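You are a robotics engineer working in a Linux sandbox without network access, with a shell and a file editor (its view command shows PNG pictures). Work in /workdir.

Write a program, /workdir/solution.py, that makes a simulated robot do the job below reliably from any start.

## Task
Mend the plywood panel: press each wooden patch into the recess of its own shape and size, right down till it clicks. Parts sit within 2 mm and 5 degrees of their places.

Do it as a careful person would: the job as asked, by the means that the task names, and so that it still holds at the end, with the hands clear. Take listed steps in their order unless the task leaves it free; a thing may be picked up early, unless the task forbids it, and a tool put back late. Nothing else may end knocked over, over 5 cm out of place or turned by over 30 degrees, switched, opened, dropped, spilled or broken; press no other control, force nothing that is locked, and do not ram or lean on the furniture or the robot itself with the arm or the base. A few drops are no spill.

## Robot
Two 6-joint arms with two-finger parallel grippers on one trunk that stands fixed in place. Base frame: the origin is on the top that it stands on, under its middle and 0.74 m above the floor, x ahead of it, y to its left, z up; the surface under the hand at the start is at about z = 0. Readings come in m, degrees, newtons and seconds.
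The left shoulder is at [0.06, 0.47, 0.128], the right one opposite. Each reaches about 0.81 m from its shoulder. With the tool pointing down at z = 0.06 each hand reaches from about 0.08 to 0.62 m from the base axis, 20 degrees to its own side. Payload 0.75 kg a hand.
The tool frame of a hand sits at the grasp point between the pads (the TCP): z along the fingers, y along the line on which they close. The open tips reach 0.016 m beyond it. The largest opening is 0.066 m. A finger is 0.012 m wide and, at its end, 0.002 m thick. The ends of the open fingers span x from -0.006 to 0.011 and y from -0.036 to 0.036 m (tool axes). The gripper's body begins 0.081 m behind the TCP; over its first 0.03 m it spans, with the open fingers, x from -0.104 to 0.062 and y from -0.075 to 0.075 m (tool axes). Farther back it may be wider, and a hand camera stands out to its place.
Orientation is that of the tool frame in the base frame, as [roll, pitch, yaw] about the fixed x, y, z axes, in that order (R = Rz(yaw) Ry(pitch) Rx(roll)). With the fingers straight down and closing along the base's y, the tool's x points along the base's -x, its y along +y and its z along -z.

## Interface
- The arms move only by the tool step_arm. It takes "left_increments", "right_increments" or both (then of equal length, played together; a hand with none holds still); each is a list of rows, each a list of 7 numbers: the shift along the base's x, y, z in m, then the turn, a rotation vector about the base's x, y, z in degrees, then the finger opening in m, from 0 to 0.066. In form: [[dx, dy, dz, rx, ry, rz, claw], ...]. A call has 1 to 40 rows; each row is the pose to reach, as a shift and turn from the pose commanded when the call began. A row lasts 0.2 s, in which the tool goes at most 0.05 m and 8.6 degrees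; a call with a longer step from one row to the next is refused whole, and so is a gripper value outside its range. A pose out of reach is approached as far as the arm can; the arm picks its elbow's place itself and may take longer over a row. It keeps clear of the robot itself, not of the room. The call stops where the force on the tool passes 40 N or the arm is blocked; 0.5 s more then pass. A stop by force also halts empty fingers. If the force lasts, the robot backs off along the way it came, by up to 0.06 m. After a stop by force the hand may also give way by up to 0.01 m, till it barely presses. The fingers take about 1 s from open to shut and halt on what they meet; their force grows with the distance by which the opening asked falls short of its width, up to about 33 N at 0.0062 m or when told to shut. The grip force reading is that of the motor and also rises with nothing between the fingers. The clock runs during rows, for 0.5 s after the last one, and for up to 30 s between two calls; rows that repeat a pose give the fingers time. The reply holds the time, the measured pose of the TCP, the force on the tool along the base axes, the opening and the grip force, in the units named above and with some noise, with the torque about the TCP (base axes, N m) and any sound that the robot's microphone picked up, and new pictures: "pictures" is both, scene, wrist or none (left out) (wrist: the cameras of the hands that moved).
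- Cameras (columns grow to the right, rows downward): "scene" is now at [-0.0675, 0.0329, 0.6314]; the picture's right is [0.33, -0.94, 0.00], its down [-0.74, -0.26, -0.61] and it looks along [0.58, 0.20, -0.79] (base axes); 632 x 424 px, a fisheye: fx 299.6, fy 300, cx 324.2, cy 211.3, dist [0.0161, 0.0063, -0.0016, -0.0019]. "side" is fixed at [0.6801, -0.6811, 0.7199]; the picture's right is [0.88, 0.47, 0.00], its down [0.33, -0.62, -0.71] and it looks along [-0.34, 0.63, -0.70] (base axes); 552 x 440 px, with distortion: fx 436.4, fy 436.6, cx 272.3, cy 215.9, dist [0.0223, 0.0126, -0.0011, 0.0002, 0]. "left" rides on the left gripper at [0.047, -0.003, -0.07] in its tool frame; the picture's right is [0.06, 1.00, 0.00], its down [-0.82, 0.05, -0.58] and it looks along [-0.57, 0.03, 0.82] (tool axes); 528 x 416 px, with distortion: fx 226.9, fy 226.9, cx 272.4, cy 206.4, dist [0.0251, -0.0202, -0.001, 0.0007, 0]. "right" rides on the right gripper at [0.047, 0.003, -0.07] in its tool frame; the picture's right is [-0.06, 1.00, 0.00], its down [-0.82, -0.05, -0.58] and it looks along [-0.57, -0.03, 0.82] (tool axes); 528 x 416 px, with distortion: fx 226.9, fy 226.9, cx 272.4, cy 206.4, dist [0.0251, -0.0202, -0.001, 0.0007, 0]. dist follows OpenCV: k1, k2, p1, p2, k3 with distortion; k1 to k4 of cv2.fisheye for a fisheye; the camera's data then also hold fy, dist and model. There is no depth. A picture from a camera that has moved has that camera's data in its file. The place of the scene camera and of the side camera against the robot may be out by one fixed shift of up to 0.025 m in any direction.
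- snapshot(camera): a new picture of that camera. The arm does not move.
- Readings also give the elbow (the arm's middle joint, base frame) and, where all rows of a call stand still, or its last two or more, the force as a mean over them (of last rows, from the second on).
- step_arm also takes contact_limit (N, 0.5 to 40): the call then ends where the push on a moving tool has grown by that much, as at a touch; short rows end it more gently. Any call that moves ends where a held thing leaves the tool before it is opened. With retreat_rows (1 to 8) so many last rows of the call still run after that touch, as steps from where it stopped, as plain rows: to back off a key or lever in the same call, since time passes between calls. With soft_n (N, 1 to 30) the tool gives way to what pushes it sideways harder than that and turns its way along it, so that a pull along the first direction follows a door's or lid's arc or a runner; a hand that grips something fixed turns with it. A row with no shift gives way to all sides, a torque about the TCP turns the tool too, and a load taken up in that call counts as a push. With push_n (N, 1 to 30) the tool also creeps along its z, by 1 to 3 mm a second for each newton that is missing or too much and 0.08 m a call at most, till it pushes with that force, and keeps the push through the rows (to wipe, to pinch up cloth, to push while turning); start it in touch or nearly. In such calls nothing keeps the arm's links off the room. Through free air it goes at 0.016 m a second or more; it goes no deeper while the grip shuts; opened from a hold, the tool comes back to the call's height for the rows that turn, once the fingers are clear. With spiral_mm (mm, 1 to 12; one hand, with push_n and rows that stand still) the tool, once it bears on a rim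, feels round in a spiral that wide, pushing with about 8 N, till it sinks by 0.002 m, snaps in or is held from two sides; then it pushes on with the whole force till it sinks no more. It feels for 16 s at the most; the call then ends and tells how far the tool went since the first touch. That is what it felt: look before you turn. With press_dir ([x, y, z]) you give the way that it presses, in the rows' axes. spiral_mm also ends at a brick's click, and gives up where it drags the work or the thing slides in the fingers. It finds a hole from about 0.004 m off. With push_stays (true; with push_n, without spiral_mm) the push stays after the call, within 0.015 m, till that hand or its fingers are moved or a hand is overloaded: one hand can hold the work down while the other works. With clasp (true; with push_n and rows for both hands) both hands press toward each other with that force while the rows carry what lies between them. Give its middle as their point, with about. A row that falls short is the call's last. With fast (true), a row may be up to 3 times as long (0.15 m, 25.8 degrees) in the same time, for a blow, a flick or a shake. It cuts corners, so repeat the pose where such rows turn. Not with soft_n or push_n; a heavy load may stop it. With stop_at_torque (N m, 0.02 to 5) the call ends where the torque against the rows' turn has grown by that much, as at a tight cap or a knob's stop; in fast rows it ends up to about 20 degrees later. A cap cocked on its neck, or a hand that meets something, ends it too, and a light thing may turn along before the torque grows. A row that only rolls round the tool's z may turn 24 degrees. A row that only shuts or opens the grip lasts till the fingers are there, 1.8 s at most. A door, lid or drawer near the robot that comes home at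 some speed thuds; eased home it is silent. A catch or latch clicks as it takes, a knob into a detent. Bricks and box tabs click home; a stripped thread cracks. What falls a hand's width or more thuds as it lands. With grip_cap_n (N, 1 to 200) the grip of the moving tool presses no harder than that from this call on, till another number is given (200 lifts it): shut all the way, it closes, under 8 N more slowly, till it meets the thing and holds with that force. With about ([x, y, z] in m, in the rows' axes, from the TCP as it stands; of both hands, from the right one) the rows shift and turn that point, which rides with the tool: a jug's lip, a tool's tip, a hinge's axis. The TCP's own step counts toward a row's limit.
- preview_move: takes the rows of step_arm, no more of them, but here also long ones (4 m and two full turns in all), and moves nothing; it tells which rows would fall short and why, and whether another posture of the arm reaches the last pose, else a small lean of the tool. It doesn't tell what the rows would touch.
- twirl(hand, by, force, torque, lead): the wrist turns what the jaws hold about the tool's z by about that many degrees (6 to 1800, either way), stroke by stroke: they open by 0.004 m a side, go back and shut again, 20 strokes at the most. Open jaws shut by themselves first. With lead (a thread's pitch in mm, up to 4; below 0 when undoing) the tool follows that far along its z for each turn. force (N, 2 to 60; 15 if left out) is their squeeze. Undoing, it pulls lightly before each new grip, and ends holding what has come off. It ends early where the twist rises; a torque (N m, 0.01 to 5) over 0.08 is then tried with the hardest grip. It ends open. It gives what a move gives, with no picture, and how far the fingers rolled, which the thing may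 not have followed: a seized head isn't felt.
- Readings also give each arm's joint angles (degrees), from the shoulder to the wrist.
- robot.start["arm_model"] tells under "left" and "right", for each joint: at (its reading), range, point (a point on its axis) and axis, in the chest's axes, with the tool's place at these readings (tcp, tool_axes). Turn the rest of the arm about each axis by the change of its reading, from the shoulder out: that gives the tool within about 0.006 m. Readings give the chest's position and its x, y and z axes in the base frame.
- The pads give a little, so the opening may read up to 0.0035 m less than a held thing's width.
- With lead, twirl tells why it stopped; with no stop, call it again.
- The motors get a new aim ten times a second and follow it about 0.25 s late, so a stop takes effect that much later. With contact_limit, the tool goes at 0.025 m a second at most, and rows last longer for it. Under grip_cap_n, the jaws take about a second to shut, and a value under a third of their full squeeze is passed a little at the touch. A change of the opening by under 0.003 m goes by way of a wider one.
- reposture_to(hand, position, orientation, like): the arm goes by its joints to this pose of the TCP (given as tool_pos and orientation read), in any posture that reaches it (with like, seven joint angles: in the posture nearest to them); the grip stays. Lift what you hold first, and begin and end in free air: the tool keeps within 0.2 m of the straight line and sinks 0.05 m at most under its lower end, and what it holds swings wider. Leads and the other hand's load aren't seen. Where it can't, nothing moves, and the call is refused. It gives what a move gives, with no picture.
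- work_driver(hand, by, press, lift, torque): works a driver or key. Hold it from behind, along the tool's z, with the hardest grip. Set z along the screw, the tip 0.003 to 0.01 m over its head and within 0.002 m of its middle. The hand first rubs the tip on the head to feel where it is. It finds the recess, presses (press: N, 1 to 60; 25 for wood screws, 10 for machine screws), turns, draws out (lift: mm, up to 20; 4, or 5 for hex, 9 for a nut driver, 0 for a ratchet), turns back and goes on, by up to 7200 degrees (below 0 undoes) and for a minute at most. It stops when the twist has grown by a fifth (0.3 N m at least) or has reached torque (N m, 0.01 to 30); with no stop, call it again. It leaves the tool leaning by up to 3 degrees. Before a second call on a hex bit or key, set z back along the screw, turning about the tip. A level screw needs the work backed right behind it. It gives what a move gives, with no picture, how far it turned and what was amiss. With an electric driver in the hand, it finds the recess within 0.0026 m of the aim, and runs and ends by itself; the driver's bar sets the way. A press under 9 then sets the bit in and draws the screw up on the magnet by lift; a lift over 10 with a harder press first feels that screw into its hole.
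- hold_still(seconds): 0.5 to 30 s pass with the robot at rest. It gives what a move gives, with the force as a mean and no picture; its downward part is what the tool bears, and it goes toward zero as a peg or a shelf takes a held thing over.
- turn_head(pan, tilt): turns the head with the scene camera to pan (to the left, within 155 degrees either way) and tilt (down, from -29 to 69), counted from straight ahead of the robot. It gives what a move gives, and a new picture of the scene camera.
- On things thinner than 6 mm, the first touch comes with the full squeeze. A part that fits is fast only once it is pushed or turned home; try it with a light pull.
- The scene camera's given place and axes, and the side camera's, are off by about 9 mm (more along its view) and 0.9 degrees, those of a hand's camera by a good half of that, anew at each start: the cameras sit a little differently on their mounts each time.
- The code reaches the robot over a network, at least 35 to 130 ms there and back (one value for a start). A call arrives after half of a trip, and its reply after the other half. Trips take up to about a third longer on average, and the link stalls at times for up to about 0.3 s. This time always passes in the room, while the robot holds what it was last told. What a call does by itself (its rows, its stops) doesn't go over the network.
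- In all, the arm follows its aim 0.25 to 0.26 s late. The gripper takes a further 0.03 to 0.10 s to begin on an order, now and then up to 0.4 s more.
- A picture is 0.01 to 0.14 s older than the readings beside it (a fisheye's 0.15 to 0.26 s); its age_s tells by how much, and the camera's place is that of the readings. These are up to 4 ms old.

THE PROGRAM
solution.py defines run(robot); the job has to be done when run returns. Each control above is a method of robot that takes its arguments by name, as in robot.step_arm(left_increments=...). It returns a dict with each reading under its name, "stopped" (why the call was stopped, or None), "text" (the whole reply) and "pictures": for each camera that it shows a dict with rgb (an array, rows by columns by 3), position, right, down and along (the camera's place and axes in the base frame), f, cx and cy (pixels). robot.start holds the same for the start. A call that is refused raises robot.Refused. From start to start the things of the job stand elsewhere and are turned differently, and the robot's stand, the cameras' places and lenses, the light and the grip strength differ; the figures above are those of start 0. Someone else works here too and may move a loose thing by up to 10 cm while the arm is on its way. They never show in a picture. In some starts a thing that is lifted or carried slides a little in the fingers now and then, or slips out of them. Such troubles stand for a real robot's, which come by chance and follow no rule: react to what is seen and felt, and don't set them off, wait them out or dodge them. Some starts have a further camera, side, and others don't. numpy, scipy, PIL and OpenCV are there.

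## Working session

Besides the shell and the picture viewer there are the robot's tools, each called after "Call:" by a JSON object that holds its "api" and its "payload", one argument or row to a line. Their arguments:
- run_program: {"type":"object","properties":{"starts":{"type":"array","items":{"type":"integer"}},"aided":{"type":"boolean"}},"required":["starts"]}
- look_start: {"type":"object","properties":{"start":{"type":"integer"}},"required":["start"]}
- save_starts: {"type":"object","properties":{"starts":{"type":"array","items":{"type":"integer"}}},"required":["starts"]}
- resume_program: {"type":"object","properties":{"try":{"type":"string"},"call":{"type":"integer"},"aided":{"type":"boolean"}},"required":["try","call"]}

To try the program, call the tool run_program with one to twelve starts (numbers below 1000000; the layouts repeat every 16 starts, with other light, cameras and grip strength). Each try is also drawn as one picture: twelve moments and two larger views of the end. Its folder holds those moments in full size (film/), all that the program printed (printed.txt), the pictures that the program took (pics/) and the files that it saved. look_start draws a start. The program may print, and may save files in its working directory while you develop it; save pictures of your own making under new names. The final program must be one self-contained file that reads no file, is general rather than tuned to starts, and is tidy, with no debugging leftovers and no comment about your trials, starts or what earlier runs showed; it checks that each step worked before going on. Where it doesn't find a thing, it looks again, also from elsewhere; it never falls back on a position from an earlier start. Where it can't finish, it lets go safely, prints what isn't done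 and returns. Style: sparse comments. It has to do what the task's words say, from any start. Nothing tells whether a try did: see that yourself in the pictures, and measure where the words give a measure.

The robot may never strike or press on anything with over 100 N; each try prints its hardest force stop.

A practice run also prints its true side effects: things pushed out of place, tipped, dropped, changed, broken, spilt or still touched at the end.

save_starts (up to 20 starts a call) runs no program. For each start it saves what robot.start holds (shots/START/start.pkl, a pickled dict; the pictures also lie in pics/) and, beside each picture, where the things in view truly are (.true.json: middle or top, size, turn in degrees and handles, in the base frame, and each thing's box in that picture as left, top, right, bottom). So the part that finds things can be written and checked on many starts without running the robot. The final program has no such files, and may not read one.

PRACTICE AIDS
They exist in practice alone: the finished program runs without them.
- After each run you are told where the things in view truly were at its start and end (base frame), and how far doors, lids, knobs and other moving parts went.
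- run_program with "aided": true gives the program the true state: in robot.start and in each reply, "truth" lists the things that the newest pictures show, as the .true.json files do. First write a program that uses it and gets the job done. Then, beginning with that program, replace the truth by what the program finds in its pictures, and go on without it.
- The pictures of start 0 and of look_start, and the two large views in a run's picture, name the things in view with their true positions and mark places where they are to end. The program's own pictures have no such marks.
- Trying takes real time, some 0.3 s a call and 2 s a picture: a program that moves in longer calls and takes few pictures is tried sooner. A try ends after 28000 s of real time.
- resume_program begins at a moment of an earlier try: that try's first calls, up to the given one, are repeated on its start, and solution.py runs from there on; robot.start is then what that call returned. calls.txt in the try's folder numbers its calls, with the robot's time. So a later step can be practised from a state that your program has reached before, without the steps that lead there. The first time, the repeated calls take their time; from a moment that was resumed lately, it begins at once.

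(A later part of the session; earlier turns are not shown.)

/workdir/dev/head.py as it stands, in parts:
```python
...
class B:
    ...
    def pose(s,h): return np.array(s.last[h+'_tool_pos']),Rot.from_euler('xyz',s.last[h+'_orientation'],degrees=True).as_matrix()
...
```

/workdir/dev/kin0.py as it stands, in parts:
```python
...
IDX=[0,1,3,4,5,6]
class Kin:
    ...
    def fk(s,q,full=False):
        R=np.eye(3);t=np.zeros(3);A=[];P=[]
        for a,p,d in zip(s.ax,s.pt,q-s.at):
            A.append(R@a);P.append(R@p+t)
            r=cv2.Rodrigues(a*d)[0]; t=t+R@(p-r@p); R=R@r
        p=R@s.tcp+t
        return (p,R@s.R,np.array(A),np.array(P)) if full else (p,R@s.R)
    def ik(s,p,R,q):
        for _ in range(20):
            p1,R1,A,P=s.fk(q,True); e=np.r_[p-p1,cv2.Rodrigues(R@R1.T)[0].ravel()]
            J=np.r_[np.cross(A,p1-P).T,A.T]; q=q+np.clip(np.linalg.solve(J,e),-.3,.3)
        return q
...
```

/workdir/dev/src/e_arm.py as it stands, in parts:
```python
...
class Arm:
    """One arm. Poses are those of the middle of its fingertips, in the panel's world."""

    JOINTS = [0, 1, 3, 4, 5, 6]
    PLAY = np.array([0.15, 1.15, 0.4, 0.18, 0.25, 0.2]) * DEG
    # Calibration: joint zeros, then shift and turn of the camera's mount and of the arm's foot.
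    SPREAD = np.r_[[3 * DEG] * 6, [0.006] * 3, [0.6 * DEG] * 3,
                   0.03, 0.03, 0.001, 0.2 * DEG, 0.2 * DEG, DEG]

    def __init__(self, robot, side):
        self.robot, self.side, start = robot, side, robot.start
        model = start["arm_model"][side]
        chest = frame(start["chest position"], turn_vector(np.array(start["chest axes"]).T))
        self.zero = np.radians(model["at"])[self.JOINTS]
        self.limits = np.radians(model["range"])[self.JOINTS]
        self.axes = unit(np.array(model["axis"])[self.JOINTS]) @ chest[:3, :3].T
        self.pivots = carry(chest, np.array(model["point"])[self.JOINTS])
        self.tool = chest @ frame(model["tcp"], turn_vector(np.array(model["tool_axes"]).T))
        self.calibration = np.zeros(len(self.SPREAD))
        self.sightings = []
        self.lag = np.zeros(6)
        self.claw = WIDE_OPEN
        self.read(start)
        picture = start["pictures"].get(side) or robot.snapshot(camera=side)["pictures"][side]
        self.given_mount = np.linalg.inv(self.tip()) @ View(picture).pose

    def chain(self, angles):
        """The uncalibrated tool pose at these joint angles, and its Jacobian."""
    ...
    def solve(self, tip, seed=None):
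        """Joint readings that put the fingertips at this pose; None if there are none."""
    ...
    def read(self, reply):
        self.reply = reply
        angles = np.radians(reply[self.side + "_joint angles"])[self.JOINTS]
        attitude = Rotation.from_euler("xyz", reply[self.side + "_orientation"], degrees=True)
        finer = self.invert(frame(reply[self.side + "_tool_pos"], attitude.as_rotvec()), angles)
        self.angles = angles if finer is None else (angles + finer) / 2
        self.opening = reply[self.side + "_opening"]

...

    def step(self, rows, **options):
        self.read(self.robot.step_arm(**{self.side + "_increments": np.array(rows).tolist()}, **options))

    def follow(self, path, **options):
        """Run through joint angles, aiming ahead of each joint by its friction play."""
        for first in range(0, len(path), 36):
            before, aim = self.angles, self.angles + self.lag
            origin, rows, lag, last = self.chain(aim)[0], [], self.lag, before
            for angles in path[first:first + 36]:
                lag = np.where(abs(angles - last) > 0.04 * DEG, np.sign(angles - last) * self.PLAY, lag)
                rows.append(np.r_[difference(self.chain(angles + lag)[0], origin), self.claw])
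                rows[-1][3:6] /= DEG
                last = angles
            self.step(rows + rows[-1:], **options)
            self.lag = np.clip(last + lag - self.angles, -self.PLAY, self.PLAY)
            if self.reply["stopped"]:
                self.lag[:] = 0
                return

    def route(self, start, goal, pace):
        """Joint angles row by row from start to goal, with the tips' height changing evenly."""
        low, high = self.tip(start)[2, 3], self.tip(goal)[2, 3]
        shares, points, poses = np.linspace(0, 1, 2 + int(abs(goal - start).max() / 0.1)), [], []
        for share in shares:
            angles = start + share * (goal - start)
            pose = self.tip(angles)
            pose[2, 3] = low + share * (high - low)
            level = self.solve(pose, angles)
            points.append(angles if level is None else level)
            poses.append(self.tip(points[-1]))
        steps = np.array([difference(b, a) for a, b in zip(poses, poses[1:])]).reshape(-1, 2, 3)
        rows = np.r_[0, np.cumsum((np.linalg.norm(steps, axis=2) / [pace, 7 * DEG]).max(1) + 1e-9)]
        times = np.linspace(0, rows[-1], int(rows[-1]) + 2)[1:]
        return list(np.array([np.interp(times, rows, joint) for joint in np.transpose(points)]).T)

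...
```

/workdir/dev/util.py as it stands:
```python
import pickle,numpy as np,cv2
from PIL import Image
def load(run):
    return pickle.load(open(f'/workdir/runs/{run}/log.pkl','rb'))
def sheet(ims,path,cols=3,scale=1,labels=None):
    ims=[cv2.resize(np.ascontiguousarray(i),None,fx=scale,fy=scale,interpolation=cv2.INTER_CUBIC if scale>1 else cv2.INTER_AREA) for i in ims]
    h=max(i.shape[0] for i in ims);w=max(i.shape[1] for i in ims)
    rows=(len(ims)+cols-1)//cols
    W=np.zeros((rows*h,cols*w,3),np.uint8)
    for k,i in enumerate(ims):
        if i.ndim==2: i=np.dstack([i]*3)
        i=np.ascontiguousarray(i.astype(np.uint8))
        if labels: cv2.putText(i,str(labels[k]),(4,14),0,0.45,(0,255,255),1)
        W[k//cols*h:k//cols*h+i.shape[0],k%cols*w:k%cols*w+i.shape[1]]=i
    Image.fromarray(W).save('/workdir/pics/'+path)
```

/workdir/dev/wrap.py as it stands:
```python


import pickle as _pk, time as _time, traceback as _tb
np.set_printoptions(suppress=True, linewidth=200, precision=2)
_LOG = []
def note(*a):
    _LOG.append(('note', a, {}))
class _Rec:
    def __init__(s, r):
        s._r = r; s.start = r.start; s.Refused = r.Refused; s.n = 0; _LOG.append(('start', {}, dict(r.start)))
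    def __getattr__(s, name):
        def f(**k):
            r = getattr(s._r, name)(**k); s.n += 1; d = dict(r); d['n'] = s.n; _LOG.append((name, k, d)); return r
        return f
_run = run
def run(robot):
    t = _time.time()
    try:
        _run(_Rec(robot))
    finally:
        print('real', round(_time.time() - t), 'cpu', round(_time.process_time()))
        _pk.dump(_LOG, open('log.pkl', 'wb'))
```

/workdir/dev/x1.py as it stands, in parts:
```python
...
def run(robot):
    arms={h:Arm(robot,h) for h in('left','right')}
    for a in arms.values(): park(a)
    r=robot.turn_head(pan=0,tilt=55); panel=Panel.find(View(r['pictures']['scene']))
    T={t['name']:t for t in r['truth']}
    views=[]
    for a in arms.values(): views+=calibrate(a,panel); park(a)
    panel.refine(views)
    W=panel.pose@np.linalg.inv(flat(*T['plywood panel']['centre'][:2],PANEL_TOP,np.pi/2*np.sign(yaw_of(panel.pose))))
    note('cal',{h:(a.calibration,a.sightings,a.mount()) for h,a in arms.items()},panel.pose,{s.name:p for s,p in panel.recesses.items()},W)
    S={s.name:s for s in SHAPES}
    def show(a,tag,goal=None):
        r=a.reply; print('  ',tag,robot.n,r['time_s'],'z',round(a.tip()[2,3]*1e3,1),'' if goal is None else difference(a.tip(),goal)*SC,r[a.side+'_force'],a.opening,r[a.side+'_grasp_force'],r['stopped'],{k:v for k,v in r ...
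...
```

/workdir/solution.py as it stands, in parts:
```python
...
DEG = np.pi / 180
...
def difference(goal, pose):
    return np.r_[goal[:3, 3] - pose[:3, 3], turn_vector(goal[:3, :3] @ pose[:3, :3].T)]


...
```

```bash
cd /workdir/dev; cat > sag.py <<'E'
from fr0 import *
import sys
def lev(K,q):
    p,R,A,P=K.fk(q,True); t=lambda j,c: np.cross(c-P[j],[0,0,-1])@A[j]
    return np.array([[t(j,c) for c in (P[2],P[4],p,P[4]+R[:,0]*.1)] for j in range(6)])
ims=[]
for run in sys.argv[1:]:
  L=load(run)
  for h in('right','left'):
    K=Kin(L[0][2]['arm_model'][h]); D=[]; pc=np.zeros(3);Rc=np.eye(3); qp=K.at; p0,R0=pose(L[0][2],h)
    for i,(n,k,r) in enumerate(L):
        if n!='step_arm' or h+'_increments' not in k: continue
        if r['stopped'] or 'push_n' in k: break
        row=np.array(k[h+'_increments'][-1]); pc=pc+row[:3]; Rc=Rot.from_rotvec(row[3:6],degrees=True).as_matrix()@Rc
        q=K.ik(*pose(r,h),np.radians(r[h+'_joint angles'])[IDX]); D.append((pc,Rc,q,q-qp,lev(K,q))); qp=q
    D=[d for d in D if abs(d[3]).max()>.05]
    if len(D)<6: continue
    def res(v):
        o=[]
        for pc,Rc,q,dq,g in D:
            p1,R1,A,P=K.fk(q,True); J=np.r_[np.cross(A,p1-P).T,A.T]
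            e=np.degrees(np.linalg.solve(J,np.r_[p0+v[:3]*1e-3+pc-p1,Rot.from_matrix(Rc@Rot.from_rotvec(v[3:6],degrees=True).as_matrix()@R0@R1.T).as_rotvec()]))
            sag=np.array([0,v[12]*g[1,1]+v[13]*g[1,0],v[14]*g[2,1],v[15]*g[3,2]+v[16]*g[3,3],v[17]*g[4,2]+v[18]*g[4,3],0])
            o.append((e+sag-v[6:12]*np.sign(dq))*(abs(dq)>.012))
        return np.r_[np.concatenate(o),v*.003]
    r=least_squares(res,np.zeros(19),loss='soft_l1',f_scale=.2); v=r.x; print(run,h,v[:6],'play',v[6:12],'sag',v[12:],r.fun[:-19].reshape(-1,6).std(0))
E
python3 sag.py 003_start0 005_start0
```

```text
003_start0 right [-0.74 -0.97  6.85  1.13 -0.54  0.14] play [0.18 1.02 0.25 0.16 0.24 0.29] sag [  1.06   2.96   0.88 -19.98   1.31 -67.78   2.62] [0.15 0.33 0.48 0.06 0.22 0.13]
003_start0 left [-0.78 -0.03  7.88 -0.72 -0.62  0.03] play [0.22 1.08 0.32 0.06 0.12 0.2 ] sag [ 0.85  3.86  1.82  0.43  3.02 34.03  3.09] [0.14 0.47 0.34 0.08 0.22 0.21]
005_start0 right [-0.09 -0.94  7.3   1.4  -0.35  0.01] play [ 0.11  0.76  0.28 -0.08  0.24  0.11] sag [ 1.25  1.19  1.36  6.89  3.65 -5.14  0.79] [0.16 0.36 0.29 0.11 0.26 0.21]
005_start0 left [-0.64 -0.47  8.36 -0.95 -0.37  0.09] play [ 0.19  0.98  0.42 -0.01  0.45 -0.04] sag [  1.69   2.72   3.24   8.31   5.6  -14.21   5.94] [0.26 0.21 0.35 0.14 0.19 0.21]
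```

```bash
cd /workdir/dev; cat > sag2.py <<'E'
from fr0 import *
import sys
def lev(K,q):
    p,R,A,P=K.fk(q,True); t=lambda j,c: np.cross(c-P[j],[0,0,-1])@A[j]
    return np.array([[t(j,c) for c in (P[2],P[4],p,P[4]+R[:,0]*.1)] for j in range(6)])
ims=[]
for h in('right','left'):
  for run in sys.argv[1:]:
    L=load(run)
    K=Kin(L[0][2]['arm_model'][h]); pc,Rc=pose(L[0][2],h); pc=pc+[-.0005,-.0005,.0075];Rc=np.diag([-1.,1,-1]); Rc=Rc@pose(L[0][2],h)[1].T@Rc; qp=K.at
    for i,(n,k,r) in enumerate(L):
        if n!='step_arm' or h+'_increments' not in k: continue
        row=np.array(k[h+'_increments'][-1]); pc=pc+row[:3]; Rc=Rot.from_rotvec(row[3:6],degrees=True).as_matrix()@Rc
        q=K.ik(*pose(r,h),np.radians(r[h+'_joint angles'])[IDX]); qc=K.ik(pc,Rc,q)
        if abs(q-qp).max()>.1: print(h,np.degrees(q).round()[[1,2,4,5]],np.degrees(q-qp).round()[1:5],lev(K,q)[1,:3],np.degrees(qc-q))
        qp=q
E
python3 sag2.py 003_start0 005_start0 | head -24
```

```text
right [ 4. 91. 86. 50.] [-15.  34.  -0. -18.] [0.08 0.38 0.38] [-0.37 -2.11  0.22  0.2  -0.55 -0.18]
right [ -1. 112.  69.  44.] [ -4.  20.   0. -16.] [0.05 0.34 0.34] [-0.14 -1.77  0.09  0.18 -0.58 -0.1 ]
right [  0. 111.  69.  -0.] [ 1. -1.  1.  0.] [0.06 0.34 0.34] [-0.07  0.   -0.53  0.22 -0.57 -0.44]
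right [  0. 111.  69. -45.] [ 0.  0.  1. -0.] [0.06 0.34 0.34] [-0.25 -0.74  0.14  0.31 -0.25 -0.36]
right [-10. 107.  83. -73.] [-10.  -4.   0.  14.] [0.01 0.31 0.3 ] [-0.37 -1.64 -0.48  0.21  0.07 -0.5 ]
right [ -12.  108.   84. -102.] [-2.  1.  1.  0.] [-0.01  0.29  0.29] [-0.3  -0.42 -0.47  0.22 -0.08 -0.24]
right [  29.   65.   86. -109.] [ 40. -43.  -0.   3.] [0.2 0.5 0.5] [ 0.21  0.63 -2.54 -0.03  1.36 -0.23]
right [ 20.  98.  64. -54.] [-10.  35.  -1. -24.] [0.16 0.42 0.42] [ 0.19 -2.06 -0.03  0.23 -0.02  0.13]
right [ 17. 100.  63. -35.] [-1.  1. -1. -0.] [0.14 0.41 0.41] [ 0.24 -1.19 -0.64  0.21 -0.35  0.11]
right [17. 94. 71. 55.] [-0. -5. -1.  8.] [0.15 0.43 0.42] [ 0.14 -1.73 -0.47 -0.05 -0.5   0.44]
right [ 15.  94.  73. 146.] [-0. -2. -2.  3.] [0.13 0.42 0.41] [ 0.22 -0.32 -0.6  -0.21 -0.19  0.51]
right [  9. 110.  64.  42.] [-6. 15.  0. -6.] [0.11 0.37 0.36] [-0.04 -1.89  0.43 -0.07 -1.   -0.11]
right [  8. 110.  64. -51.] [-1. -0.  2.  1.] [0.1  0.37 0.36] [-0.13 -1.54 -0.62  0.34 -0.07 -0.24]
right [-30. 114.  97.  16.] [-37.   3.  -4.  33.] [-0.1  0.2  0.2] [ 0.07 -0.88 -1.19 -0.02  0.24  0.6 ]
right [-23. 110.  92.  -1.] [-43.  53.   1. -11.] [-0.06  0.24  0.24] [ 0.   -1.06 -0.01  0.14  0.24 -0.09]
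right [-10. 111.  80.   0.] [ 13.   1.  -1. -13.] [0.01 0.3  0.3 ] [-0.02  0.11 -0.02  0.24 -0.76 -0.31]
right [  32.   62.   90. -112.] [ 42. -50.   5.  10.] [0.21 0.51 0.49] [-0.06 -0.3  -0.66  0.27  0.34 -0.07]
right [  38.   63.   83. -101.] [ 6.  1. -1. -7.] [0.23 0.53 0.52] [ 0.09  0.2  -0.24  0.1  -0.27  0.02]
right [21. 86. 60. -0.] [-17.  24.  -0. -23.] [0.16 0.45 0.49] [ 0.18 -2.53  0.41  0.16 -0.64  0.28]
right [21. 88. 73. 31.] [ 0.  1. -1. 12.] [0.16 0.45 0.44] [ 0.02  0.02  0.08  0.24 -0.38  0.3 ]
right [30. 65. 88. 86.] [  9. -23.  10.  15.] [0.2  0.5  0.49] [-0.04  0.11 -1.52  0.06  0.33  0.65]
right [-37. 133.  76.   1.] [-68.  68.  -8. -12.] [-0.14  0.16  0.19] [ 0.54 -1.09  0.44  0.13 -0.26  0.08]
right [-21. 111.  93.  -1.] [ 16. -22.  -1.  17.] [-0.05  0.25  0.23] [-0.15 -0.35 -0.38  0.22 -0.05  0.09]
left [-30. 113.  97.  15.] [-41.  34.   0.   6.] [-0.1  0.2  0.2] [-0.45 -1.12 -0.09  0.31 -0.01 -0.1 ]
```

```bash
cd /workdir/dev; python3 - <<'E'
s=open('src/e_arm.py').read()
a=s.index('    def follow('); b=s.index('    def route(')
s=s[:a]+'''    def play(self, angles):
        """How far each joint's aim must lead it to drive it backward and forward."""
        lever = np.linalg.norm((self.chain(angles)[0][:3, 3] - self.pivots[1])[:2])
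        backward = -self.PLAY.copy()
        backward[1] = -self.SHOULDER_DRAG * lever
        return backward, self.PLAY

    def follow(self, path, **options):
        """Run through joint angles, aiming ahead of each joint by its friction play."""
        for first in range(0, len(path), 36):
            origin, rows = self.chain(self.angles + self.lead)[0], []
            lead, last = self.lead, self.angles
            for angles in path[first:first + 36]:
                backward, forward = self.play(angles)
                driven = abs(angles - last) > 0.04 * DEG
                lead = np.where(driven, np.where(angles > last, forward, backward), lead)
                shift = difference(self.chain(angles + lead)[0], origin)
                rows.append(np.r_[shift[:3], shift[3:] / DEG, self.claw])
                last = angles
            self.step(rows + rows[-1:], **options)
            self.lead = np.clip(last + lead - self.angles, *self.play(self.angles))
            if self.reply["stopped"]:
                return

'''+s[b:]
s=s.replace("PLAY = np.array([0.15, 1.15, 0.4, 0.18, 0.25, 0.2]) * DEG","PLAY = np.array([0.15, 0.05, 0.4, 0.15, 0.22, 0.2]) * DEG\n    SHOULDER_DRAG = 5.0 * DEG  # per metre of reach, when lifting").replace("self.lag = np.zeros(6)","self.lead = np.mean(self.play(self.zero), 0)").replace("[pace, 7 * DEG]","[pace, 6 * DEG]")
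s=s.replace('''    def step(self, rows, **options):
        self.read(self.robot.step_arm(**{self.side + "_increments": np.array(rows).tolist()}, **options))
''','''    def step(self, rows, **options):
        """Send rows, with halfway rows put in where one would be too long."""
        sent, last = [], np.r_[np.zeros(6), self.claw]
        for row in np.array(rows, float):
            stride = np.linalg.norm((row - last)[:6].reshape(2, 3), axis=1) / [0.049, 8.5]
            sent += np.linspace(last, row, int(stride.max()) + 2)[1:].tolist()
            last = row
        self.read(self.robot.step_arm(**{self.side + "_increments": sent[:40]}, **options))
''').replace("len(path), 36)","len(path), 26)").replace("first + 36","first + 26")
open('src/e_arm.py','w').write(s)
s=open('x1.py').read().replace("for t in r['truth']}","for t in robot.start['truth']}")
open('x1.py','w').write(s)
E
cat src/[a-e]_*.py x1.py wrap.py > ../solution.py
```

```text
(no output)
```

Call:
{"api": "run_program", "payload": {
  "starts": [0],
  "aided": true
}}

```text
start 0: the program ran to its end; ended at 224 s after 183 calls; force stops 0; side effects: none; picture: runs/006_start0/film.png
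truly, at the start (base frame, m): large boat patch middle [0.564, -0.307, 0.008], turned -31.0 degrees; small round patch middle [0.23, -0.389, 0.008], turned -51.0 degrees; small butterfly patch middle [0.275, 0.369, 0.008], turned 8.0 degrees; tiny boat patch middle [0.28, 0.276, 0.008], turned -122.0 degrees; large round patch middle [0.351, 0.288, 0.008], turned -70.0 degrees; medium round patch middle [0.574, -0.389, 0.008], turned 75.0 degrees; small boat patch middle [0.473, -0.365, 0.008], turned -111.0 degrees; medium boat patch middle [0.641, 0.06, 0.008], turned -147.0 degrees; large butterfly patch middle [0.462, 0.292, 0.008], turned 68.0 degrees; plywood panel middle [0.35, -0.08, 0.009], turned -90.0 degrees
truly, at the end (base frame, m): large boat patch middle [0.564, -0.307, 0.008], turned -31.0 degrees; small round patch middle [0.427, -0.023, 0.02], turned -25.0 degrees; small butterfly patch middle [0.273, 0.373, 0.008], turned 9.0 degrees; tiny boat patch middle [0.28, 0.276, 0.008], turned -122.0 degrees; large round patch middle [0.351, 0.287, 0.008], turned -70.0 degrees; medium round patch middle [0.574, -0.389, 0.008], turned 75.0 degrees; small boat patch middle [0.314, 0.007, 0.02], turned -90.0 degrees; medium boat patch middle [0.639, 0.067, 0.008], turned -148.0 degrees; large butterfly patch middle [0.462, 0.292, 0.008], turned 68.0 degrees; plywood panel middle [0.349, -0.081, 0.009], turned -90.0 degrees
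3.7 z 7.0 [ 0.19  0.09 -0.    0.06 -0.25  0.08] [2.1, -1.1, 7.6] 0.0499 0.1 None {}
      [([0.275, 0.369, 0.008], 8.0, 0, [0.0, 0.015])]
   grip 130 165.1 z 6.5 [ 0.44  0.92 -0.52  0.08 -0.15 -0.02] [-2.6, -1.1, 4.3] 0.0196 33.2 None {}
      [([0.275, 0.37, 0.008], 8.0, 0, [0.0, 0.015])]
   up 132 166.6 z 54.5 [-1.39 -0.28 -2.47  0.12  0.06  0.05] [-0.2, 0.5, -9.4] 0.0196 32.7 None {}
      [([0.273, 0.369, 0.055], 8.0, 0, [0.048, 0.063])]
      [([0.401, 0.079, 0.056], -91.0, 1, [0.048, 0.063])]
      [([0.287, 0.104, 0.057], -91.0, 0, [0.05, 0.065])]
      [([0.273, 0.373, 0.008], 9.0, 0, [0.0, 0.015])]
large round
   hover 143 183.8 z 86.6 [-0.27 -0.49 -0.35 -0.29  0.43  0.32] [-11.3, 6.8, -3.6] 0.0657 0.1 None {}
      [([0.351, 0.288, 0.008], -70.0, 0, [0.0, 0.015])]
   low 145 185.2 z 28.6 [-2.17 -2.65  1.6  -0.53 -0.05 -0.54] [3.3, -0.9, 6.4] 0.0597 0.0 None {}
      [([0.351, 0.288, 0.008], -70.0, 0, [0.0, 0.015])]
   down 147 186.6 z 4.6 [-0.17  1.24 -2.41  0.38 -0.15 -0.13] [2.2, -2.2, 6.4] 0.0597 0.1 None {}
   settled 149 188.5 z 7.4 [-0.72  0.63  0.44 -0.18  0.02 -0.09] [5.4, -3.5, -4.5] 0.0597 0.0 None {}
      [([0.351, 0.288, 0.008], -70.0, 0, [0.0, 0.015])]
   grip 151 189.7 z 7.6 [-0.19  0.98  0.55 -0.12 -0.13 -0.16] [6.3, -3.3, 0.0] 0.0384 33.0 None {}
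      [([0.352, 0.288, 0.008], -70.0, 0, [0.0, 0.015])]
   up 153 191.0 z 56.8 [-1.27  1.26 -0.17 -0.07  0.25  0.19] [-2.1, 0.3, -10.3] 0.0384 33.2 None {}
      [([0.351, 0.288, 0.057], -70.0, 0, [0.049, 0.065])]
      [([0.404, 0.082, 0.057], -86.0, 1, [0.049, 0.065])]
      [([0.286, 0.102, 0.061], -97.0, 0, [0.054, 0.069])]
      [([0.351, 0.287, 0.008], -70.0, 0, [0.0, 0.015])]
lean 36 [34.06 58.66 39.31  2.88 46.82  0.23]
      [([0.641, 0.06, 0.008], -147.0, 0, [0.0, 0.015])]
   above 174 215.1 z 24.9 [ 0.54 -0.4   9.9  -0.23 -0.08 -0.15] [30.5, -19.5, -2.6] 0.0118 0.0 None {}
      [([0.641, 0.06, 0.008], -147.0, 0, [0.0, 0.015])]
   touch 176 217.3 z 37.9 [11.12 -7.7  22.9  -1.43 -1.8  -0.06] [-29.3, 20.5, -1.6] 0.0118 0.1 None {}
      [([0.641, 0.06, 0.008], -147.0, 0, [0.0, 0.015])]
   drag 178 219.9 z 4.8 [-11.39  31.76 -10.23  -0.68  -0.47  -0.74] [20.5, -12.8, -1.5] 0.0118 0.0 None {}
      [([0.639, 0.066, 0.01], -146.0, 8, [-0.001, 0.02])]
   drag 180 222.5 z 4.5 [-31.25  67.03 -10.49  -1.59  -1.52  -1.63] [19.7, -12.9, 0.4] 0.0115 0.1 None {}
      [([0.639, 0.067, 0.008], -148.0, 0, [0.0, 0.015])]
      [([0.639, 0.067, 0.008], -148.0, 0, [0.0, 0.015])]
real 375 cpu 7
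```

```bash
cd /workdir; grep -v "^left_\|^right_\|^chest\|^head\|^      \[\]" runs/006_start0/printed.txt | cut -c1-230 | tr -s ' '
```

```text
left 591 0.99 [-11.82 -8.75 1.14 0.81 -2.66 -1.78] reach [ 0.46 2.83 1.85 0.52 0.03 -0.14]
left 591 0.93 [ 1.62 -3.3 -2.43 0.27 -0.38 0.07] reach [-2.61 -3.91 -2.51 -0.12 1.01 -0.13]
left 293 0.79 [ 3.37 -3.83 -0.23 0.14 0.22 -0.14] reach [ 0.1 3.32 -4.69 0.77 0.9 -0.16]
left 422 0.97 [1.36 1.29 1.12 0.01 0.19 0.09] reach [-0.38 -2.72 -1.9 0.69 -0.88 -0. ]
left 388 0.97 [-0.43 -0.39 -0.62 -0.06 -0.01 0.09] reach [-0.27 0.12 1.27 0.31 0.01 -0.17]
left 297 0.93 [ 0.99 0.02 1.4 -0.04 0.22 -0.02] reach [-2.81 4.13 -4.51 0.87 0.45 0.18]
left 588 0.92 [-0.1 0.44 0.32 0.01 -0.04 0.05] reach [ 0.48 -3.35 3.91 -0.23 0.59 -0.24]
[ 0.88 0.16 0.01 -2.85 -0.92 -0.27 2.02 4.51 -1.44 0.04 0.2 -0.03 -18.32 -11.47 -0.09 0.04 -0. -0.1 ]
right 487 0.91 [-5.45 -2.58 -8.54 -0.74 -3.7 1.59] reach [-1.59 -0.81 0.32 -0.25 0.3 0.33]
right 597 0.93 [-11.97 11. 1. -0.03 0.21 0.15] reach [ 0.63 -0.09 -5.51 -0.15 0.99 -0.2 ]
right 309 0.76 [ 1.92 1.65 -2.4 -0.01 0.21 0.02] reach [-2.99 -1.65 -6.29 -1.01 1.27 0.03]
right 214 0.72 [ 1.18 0.89 -0.24 -0.05 0.18 -0.13] reach [ 2.78 1.59 -3.51 -0.63 -0.64 0.06]
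right 262 0.88 [-0.98 0.5 -1.08 -0.17 -0.21 -0.13] reach [-1.4 0.08 -0.57 -0.21 -0.23 -0.41]
right 302 0.76 [ 0.89 -0.75 0.49 0.17 0.13 0.01] reach [-2.15 0.32 -4.1 -0.53 0.12 0.03]
right 521 0.95 [-0.3 0.14 -0.46 0.04 -0.15 0. ] reach [ 0.23 2.33 2.78 -0.18 0.56 -0.07]
[ 0.82 0.28 -0.1 -3.16 -1.42 -0.09 -8.89 -7.79 6.82 0.1 -0.3 0.06 -21.96 -7.21 -0.11 -0.2 -0.18 0.09]
small boat
 hover 34 67.7 z 84.9 [-0.09 0.35 -2.13 -0.13 0.43 0.19] [-14.2, -4.3, -1.2] 0.066 0.2 None {}
 [([0.473, -0.365, 0.008], -111.0, 0, [0.0, 0.015])]
 low 36 69.1 z 26.0 [-0.89 0.68 -0.99 -0.12 0.27 0.28] [4.2, 0.2, 6.6] 0.046 0.1 None {}
 [([0.473, -0.365, 0.008], -111.0, 0, [0.0, 0.015])]
 down 38 70.3 z 6.1 [-1.1 0.2 -0.94 -0.1 0.04 0.15] [3.7, 0.8, 6.2] 0.046 0.2 None {}
 settled 40 72.3 z 6.5 [-0.08 -0.24 -0.5 -0.04 -0.26 -0.09] [7.1, 2.2, -7.0] 0.046 0.1 None {}
 [([0.473, -0.365, 0.008], -111.0, 0, [0.0, 0.015])]
 grip 42 73.5 z 7.4 [ 0.28 -0.2 0.42 0.1 -0.34 0.03] [8.9, 1.6, 0.6] 0.0248 33.2 None {}
 [([0.473, -0.365, 0.008], -111.0, 0, [0.0, 0.015])]
 up 44 74.7 z 56.5 [-1.46 -1.24 -0.5 -0.17 0.03 -0.36] [-1.2, -1.1, -9.2] 0.0248 32.7 None {}
 [([0.472, -0.366, 0.057], -111.0, 0, [0.049, 0.065])]
 over 46 79.0 z 51.5 [ 3.68 -0.78 -3.47 -0.2 -0.07 -0.04] [-13.1, -23.1, -4.0] 0.0248 33.2 None {}
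 [([0.317, 0.007, 0.052], -90.0, 0, [0.044, 0.06])]
 near 48 80.4 z 25.3 [-1.28 0.93 -2.75 -0.18 0.1 0.25] [2.6, 4.8, 6.6] 0.0248 33.3 None {}
 settled 54 86.1 z 28.1 [ 0.18 -0.22 0.09 -0.03 -0.84 -0.19] [3.6, 6.2, 6.3] 0.0246 33.3 None {}
 [([0.314, 0.008, 0.028], -90.0, 1, [0.02, 0.036])]
 in 56 87.3 z 22.0 [-0.12 -0.34 -1. -0.26 -0.08 -0.21] [-10.3, -18.5, 0.6] 0.0246 32.5 None {}
 [([0.314, 0.008, 0.022], -90.0, 0, [0.015, 0.03])]
 in 58 88.4 z 18.8 [ 0.23 -0.17 -1.16 0.01 0.01 0.19] [4.9, 9.1, 9.4] 0.0248 33.1 None {'heard': 'snap'}
 [([0.314, 0.008, 0.02], -90.0, 0, [0.012, 0.027])]
 press 60 89.4 z 18.3 [ 0.04 -0.08 -6.66 0.09 0.05 0.18] [8.2, 13.9, 15.0] 0.0248 32.8 None {}
 press 61 90.3 z 18.7 [ 0.03 0.08 -6.32 0.55 -0.19 0.2 ] [7.6, 13.3, 18.5] 0.0248 33.1 None {}
 press 62 91.3 z 18.6 [ 0.11 0.25 -6.39 0.74 -0.29 0.21] [6.4, 10.9, 19.9] 0.0248 32.7 None {}
 press 63 92.2 z 18.2 [ 0.08 0.31 -6.8 0.79 -0.29 0.21] [2.4, 2.8, 22.3] 0.0248 32.9 None {}
 press 64 93.2 z 17.8 [ 0.08 0.75 -7.25 0.85 -0.27 0.25] [0.6, -0.5, 24.8] 0.0248 32.6 None {}
 press 65 94.2 z 17.9 [ 0.19 0.97 -7.07 0.99 -0.37 0.26] [1.7, 4.5, 31.9] 0.0248 32.7 None {}
 [([0.314, 0.008, 0.02], -90.0, 0, [0.012, 0.027])]
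 ease 67 95.2 z 17.6 [ 0.13 0.8 -7.41 0.62 -0.15 0.24] [-10.1, -17.9, 3.7] 0.0248 33.4 None {}
 [([0.314, 0.008, 0.02], -90.0, 0, [0.012, 0.027])]
 up 70 97.3 z 52.5 [-3.68 0.49 27.48 -0.78 0.07 0.5 ] [-1.7, -4.3, -9.0] 0.0378 0.0 None {}
 [([0.314, 0.008, 0.02], -90.0, 0, [0.012, 0.027])]
 top 74 100.7 z 34.4 [-0.1 -0.18 9.38 -0.06 -0.72 -0.04] [8.3, 16.9, -2.8] 0.0 26.1 None {}
 [([0.314, 0.008, 0.02], -90.0, 0, [0.012, 0.027])]
 push 3 76 102.9 z 26.5 [ 1.13 2.13 1.55 1.12 -1.37 -0. ] [11.2, 18.4, 6.6] 0.0 25.9 None {}
 push 8 77 105.0 z 26.7 [ 1.3 2.53 1.68 1.49 -1.59 0.01] [6.0, 10.3, 13.9] 0.0 25.7 None {}
 push 15 78 107.2 z 26.9 [ 2.78 4.71 1.88 2.45 -2.19 0.01] [3.8, 7.5, 20.4] 0.0 25.9 None {}
 push 25 79 109.3 z 26.6 [ 3.23 5.55 1.59 3.02 -2.48 -0.02] [1.3, -1.2, 29.9] 0.0 26.0 None {}
time_s: 109.3
right joints allow a turn about the tool's z of: [200.0, -140.0]
 rest 80 110.3 z 27.1 [ 3.35 5.8 2.09 3.11 -2.53 -0.02] [-0.5, -1.7, 29.1] 0.0 25.8 None {}
 up 81 111.5 z 44.4 [ -5.8 -6.79 -30.59 -1.83 1. 0.68] [-11.4, -16.8, -4.2] 0.0 25.6 None {}
 [([0.314, 0.009, 0.02], -90.0, 0, [0.012, 0.027])]
small round
 hover 84 117.5 z 69.1 [ -2.25 3.59 -17.9 -0.14 1.94 0.43] [12.4, 6.4, -1.1] 0.066 0.0 None {}
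 [([0.23, -0.389, 0.008], -51.0, 0, [0.0, 0.015])]
 low 86 118.7 z 24.7 [-5.42 -2.85 -2.32 -0.18 0.43 -0.33] [1.4, 1.2, 8.3] 0.04 0.0 None {}
 [([0.23, -0.389, 0.008], -51.0, 0, [0.0, 0.015])]
 down 88 119.9 z 4.2 [-6.49 -1.78 -2.85 -0.44 0.98 0.17] [2.3, -0.3, 8.3] 0.04 0.0 None {}
 settled 90 121.8 z 6.5 [-0.56 -0.09 -0.47 -0.25 0.03 0.29] [-1.0, -2.1, -8.2] 0.04 0.1 None {}
 [([0.23, -0.389, 0.008], -51.0, 0, [0.0, 0.015])]
 grip 92 123.0 z 6.7 [-0.35 0.13 -0.28 -0.05 0.07 0.38] [-0.9, 1.1, -1.9] 0.0183 32.7 None {}
 [([0.231, -0.389, 0.008], -51.0, 1, [0.0, 0.015])]
 up 94 124.4 z 54.3 [-0.15 0.37 -2.73 -0.21 -0.08 -0.3 ] [1.1, 0.5, -11.0] 0.0183 32.8 None {}
 [([0.231, -0.389, 0.055], -52.0, 1, [0.047, 0.063])]
 over 96 128.9 z 52.3 [ 0.5 0.19 -2.65 -0.08 0.57 0.08] [-21.7, -25.0, -4.5] 0.0183 33.0 None {}
 [([0.429, -0.021, 0.054], -25.0, 0, [0.046, 0.061])]
 near 98 130.3 z 23.9 [ 0.65 0.4 -4.13 -0.5 0.13 -0.14] [25.5, 28.9, 0.9] 0.0183 32.5 None {}
 settled 100 132.2 z 28.2 [ 0.02 -0.31 0.17 0. -0.29 -0.14] [7.7, 8.4, -2.3] 0.0183 33.0 None {}
 [([0.428, -0.022, 0.03], -26.0, 0, [0.022, 0.037])]
 in 102 133.4 z 18.6 [-1.14 -0.67 -4.45 -0.08 0.17 0.27] [-15.7, -18.4, -6.5] 0.0186 33.0 None {'heard': 'snap'}
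 [([0.427, -0.022, 0.02], -25.0, 0, [0.012, 0.027])]
 in 104 134.4 z 18.5 [-1.01 -0.57 -1.48 -0.08 0.16 0.03] [-14.7, -17.5, -6.0] 0.0186 32.4 None {}
 [([0.427, -0.022, 0.02], -26.0, 0, [0.012, 0.027])]
 [([0.427, -0.022, 0.02], -25.0, 0, [0.012, 0.027])]
 up 108 136.7 z 62.7 [ 1.52 2.32 37.68 0.67 -0.58 -0.27] [-22.0, -25.9, -5.6] 0.0325 0.1 None {}
 [([0.427, -0.022, 0.02], -25.0, 0, [0.012, 0.027])]
 top 112 140.0 z 33.4 [-0.05 -0.59 8.37 -0.03 -0.15 0.32] [25.0, 29.4, 1.9] 0.0 25.5 None {}
 [([0.427, -0.022, 0.02], -25.0, 0, [0.012, 0.027])]
 push 3 114 142.2 z 26.9 [ 1.18 0.25 1.87 0.94 -1.09 0.49] [19.0, 21.2, 9.5] 0.0 25.6 None {}
 push 8 115 144.3 z 27.1 [ 1.51 0.64 2.08 1.28 -1.38 0.61] [14.0, 15.0, 14.0] 0.0 25.4 None {}
 push 15 116 146.5 z 26.6 [ 3.06 2.79 1.59 2.09 -2.12 0.66] [12.0, 13.0, 20.9] 0.0 25.7 None {}
 push 25 117 148.6 z 27.0 [ 5.61 6.73 1.95 3.48 -3.35 0.74] [9.8, 9.5, 31.2] 0.0 25.3 None {}
time_s: 148.6
right joints allow a turn about the tool's z of: [170.0, -170.0]
 rest 118 149.6 z 26.7 [ 5.53 6.63 1.68 3.48 -3.35 0.75] [9.0, 8.1, 31.5] 0.0 25.7 None {}
 up 119 150.8 z 26.4 [ -3.62 -4.26 -48.62 -2.74 2.53 -0.03] [-18.6, -20.8, 3.0] 0.0 25.2 None {}
 [([0.427, -0.023, 0.02], -25.0, 0, [0.012, 0.027])]
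small butterfly
 hover 123 159.9 z 86.1 [ 1.01 4.66 -0.86 0.06 0.31 0.01] [2.0, 1.0, 7.2] 0.066 0.0 None {}
 [([0.275, 0.369, 0.008], 8.0, 0, [0.0, 0.015])]
 low 125 161.3 z 28.0 [-2.09 -2.07 1. 0.26 0.46 -0.09] [3.0, 0.0, 6.8] 0.0499 0.0 None {}
 [([0.275, 0.369, 0.008], 8.0, 0, [0.0, 0.015])]
 down 127 162.8 z 7.7 [-1.16 -0.31 0.68 0.09 0.07 0.21] [1.3, -1.8, 7.7] 0.0499 0.0 None {}
 settled 128 163.7 z 7.0 [ 0.19 0.09 -0. 0.06 -0.25 0.08] [2.1, -1.1, 7.6] 0.0499 0.1 None {}
 [([0.275, 0.369, 0.008], 8.0, 0, [0.0, 0.015])]
 grip 130 165.1 z 6.5 [ 0.44 0.92 -0.52 0.08 -0.15 -0.02] [-2.6, -1.1, 4.3] 0.0196 33.2 None {}
 [([0.275, 0.37, 0.008], 8.0, 0, [0.0, 0.015])]
 up 132 166.6 z 54.5 [-1.39 -0.28 -2.47 0.12 0.06 0.05] [-0.2, 0.5, -9.4] 0.0196 32.7 None {}
 [([0.273, 0.369, 0.055], 8.0, 0, [0.048, 0.063])]
 [([0.401, 0.079, 0.056], -91.0, 1, [0.048, 0.063])]
 [([0.287, 0.104, 0.057], -91.0, 0, [0.05, 0.065])]
 [([0.273, 0.373, 0.008], 9.0, 0, [0.0, 0.015])]
large round
 hover 143 183.8 z 86.6 [-0.27 -0.49 -0.35 -0.29 0.43 0.32] [-11.3, 6.8, -3.6] 0.0657 0.1 None {}
 [([0.351, 0.288, 0.008], -70.0, 0, [0.0, 0.015])]
 low 145 185.2 z 28.6 [-2.17 -2.65 1.6 -0.53 -0.05 -0.54] [3.3, -0.9, 6.4] 0.0597 0.0 None {}
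 [([0.351, 0.288, 0.008], -70.0, 0, [0.0, 0.015])]
 down 147 186.6 z 4.6 [-0.17 1.24 -2.41 0.38 -0.15 -0.13] [2.2, -2.2, 6.4] 0.0597 0.1 None {}
 settled 149 188.5 z 7.4 [-0.72 0.63 0.44 -0.18 0.02 -0.09] [5.4, -3.5, -4.5] 0.0597 0.0 None {}
 [([0.351, 0.288, 0.008], -70.0, 0, [0.0, 0.015])]
 grip 151 189.7 z 7.6 [-0.19 0.98 0.55 -0.12 -0.13 -0.16] [6.3, -3.3, 0.0] 0.0384 33.0 None {}
 [([0.352, 0.288, 0.008], -70.0, 0, [0.0, 0.015])]
 up 153 191.0 z 56.8 [-1.27 1.26 -0.17 -0.07 0.25 0.19] [-2.1, 0.3, -10.3] 0.0384 33.2 None {}
 [([0.351, 0.288, 0.057], -70.0, 0, [0.049, 0.065])]
 [([0.404, 0.082, 0.057], -86.0, 1, [0.049, 0.065])]
 [([0.286, 0.102, 0.061], -97.0, 0, [0.054, 0.069])]
 [([0.351, 0.287, 0.008], -70.0, 0, [0.0, 0.015])]
lean 36 [34.06 58.66 39.31 2.88 46.82 0.23]
 [([0.641, 0.06, 0.008], -147.0, 0, [0.0, 0.015])]
 above 174 215.1 z 24.9 [ 0.54 -0.4 9.9 -0.23 -0.08 -0.15] [30.5, -19.5, -2.6] 0.0118 0.0 None {}
 [([0.641, 0.06, 0.008], -147.0, 0, [0.0, 0.015])]
 touch 176 217.3 z 37.9 [11.12 -7.7 22.9 -1.43 -1.8 -0.06] [-29.3, 20.5, -1.6] 0.0118 0.1 None {}
 [([0.641, 0.06, 0.008], -147.0, 0, [0.0, 0.015])]
 drag 178 219.9 z 4.8 [-11.39 31.76 -10.23 -0.68 -0.47 -0.74] [20.5, -12.8, -1.5] 0.0118 0.0 None {}
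 [([0.639, 0.066, 0.01], -146.0, 8, [-0.001, 0.02])]
 drag 180 222.5 z 4.5 [-31.25 67.03 -10.49 -1.59 -1.52 -1.63] [19.7, -12.9, 0.4] 0.0115 0.1 None {}
 [([0.639, 0.067, 0.008], -148.0, 0, [0.0, 0.015])]
 [([0.639, 0.067, 0.008], -148.0, 0, [0.0, 0.015])]
real 375 cpu 7
```

```bash
cd /workdir/dev; cat >> util.py <<'E'
def views(L):
    return [(L[i-1][2]['n'],*k[1:],L[i-1][2]['pictures'][k[3]],L[i-1][2].get('truth')) for i,(n,k,r) in enumerate(L) if n=='note' and k[0]=='view']
E
python3 -c "
from util import *
V=views(load('006_start0'))
print([(v[0],v[1]) for v in V])
sel=[v for v in V if v[0] in (35,37,45,47,55,71,87,97,109,126,133,135,156,158,171,175)]
sheet([v[7]['rgb'][:280,64:464] for v in sel],'a.png',4,1.15,[f'{v[0]} {v[1]}' for v in sel])
"
```

```text
[(35, 'hover'), (37, 'low'), (41, 'down'), (43, 'grip'), (45, 'held'), (47, 'held'), (55, 'held'), (57, 'in'), (59, 'in'), (66, 'in'), (69, 'in'), (71, 'seated'), (75, 'closed'), (83, 'seated'), (85, 'hover'), (87, 'low'), (91, 'down'), (93, 'grip'), (95, 'held'), (97, 'held'), (101, 'held'), (103, 'in'), (105, 'in'), (107, 'in'), (109, 'seated'), (113, 'closed'), (121, 'seated'), (124, 'hover'), (126, 'low'), (129, 'down'), (131, 'grip'), (133, 'held'), (135, 'held'), (137, 'held'), (141, 'down'), (144, 'hover'), (146, 'low'), (150, 'down'), (152, 'grip'), (154, 'held'), (156, 'held'), (158, 'held'), (162, 'down'), (165, 'hover'), (175, 'low'), (177, 'low'), (179, 'low'), (181, 'low'), (183, 'hover')]
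```

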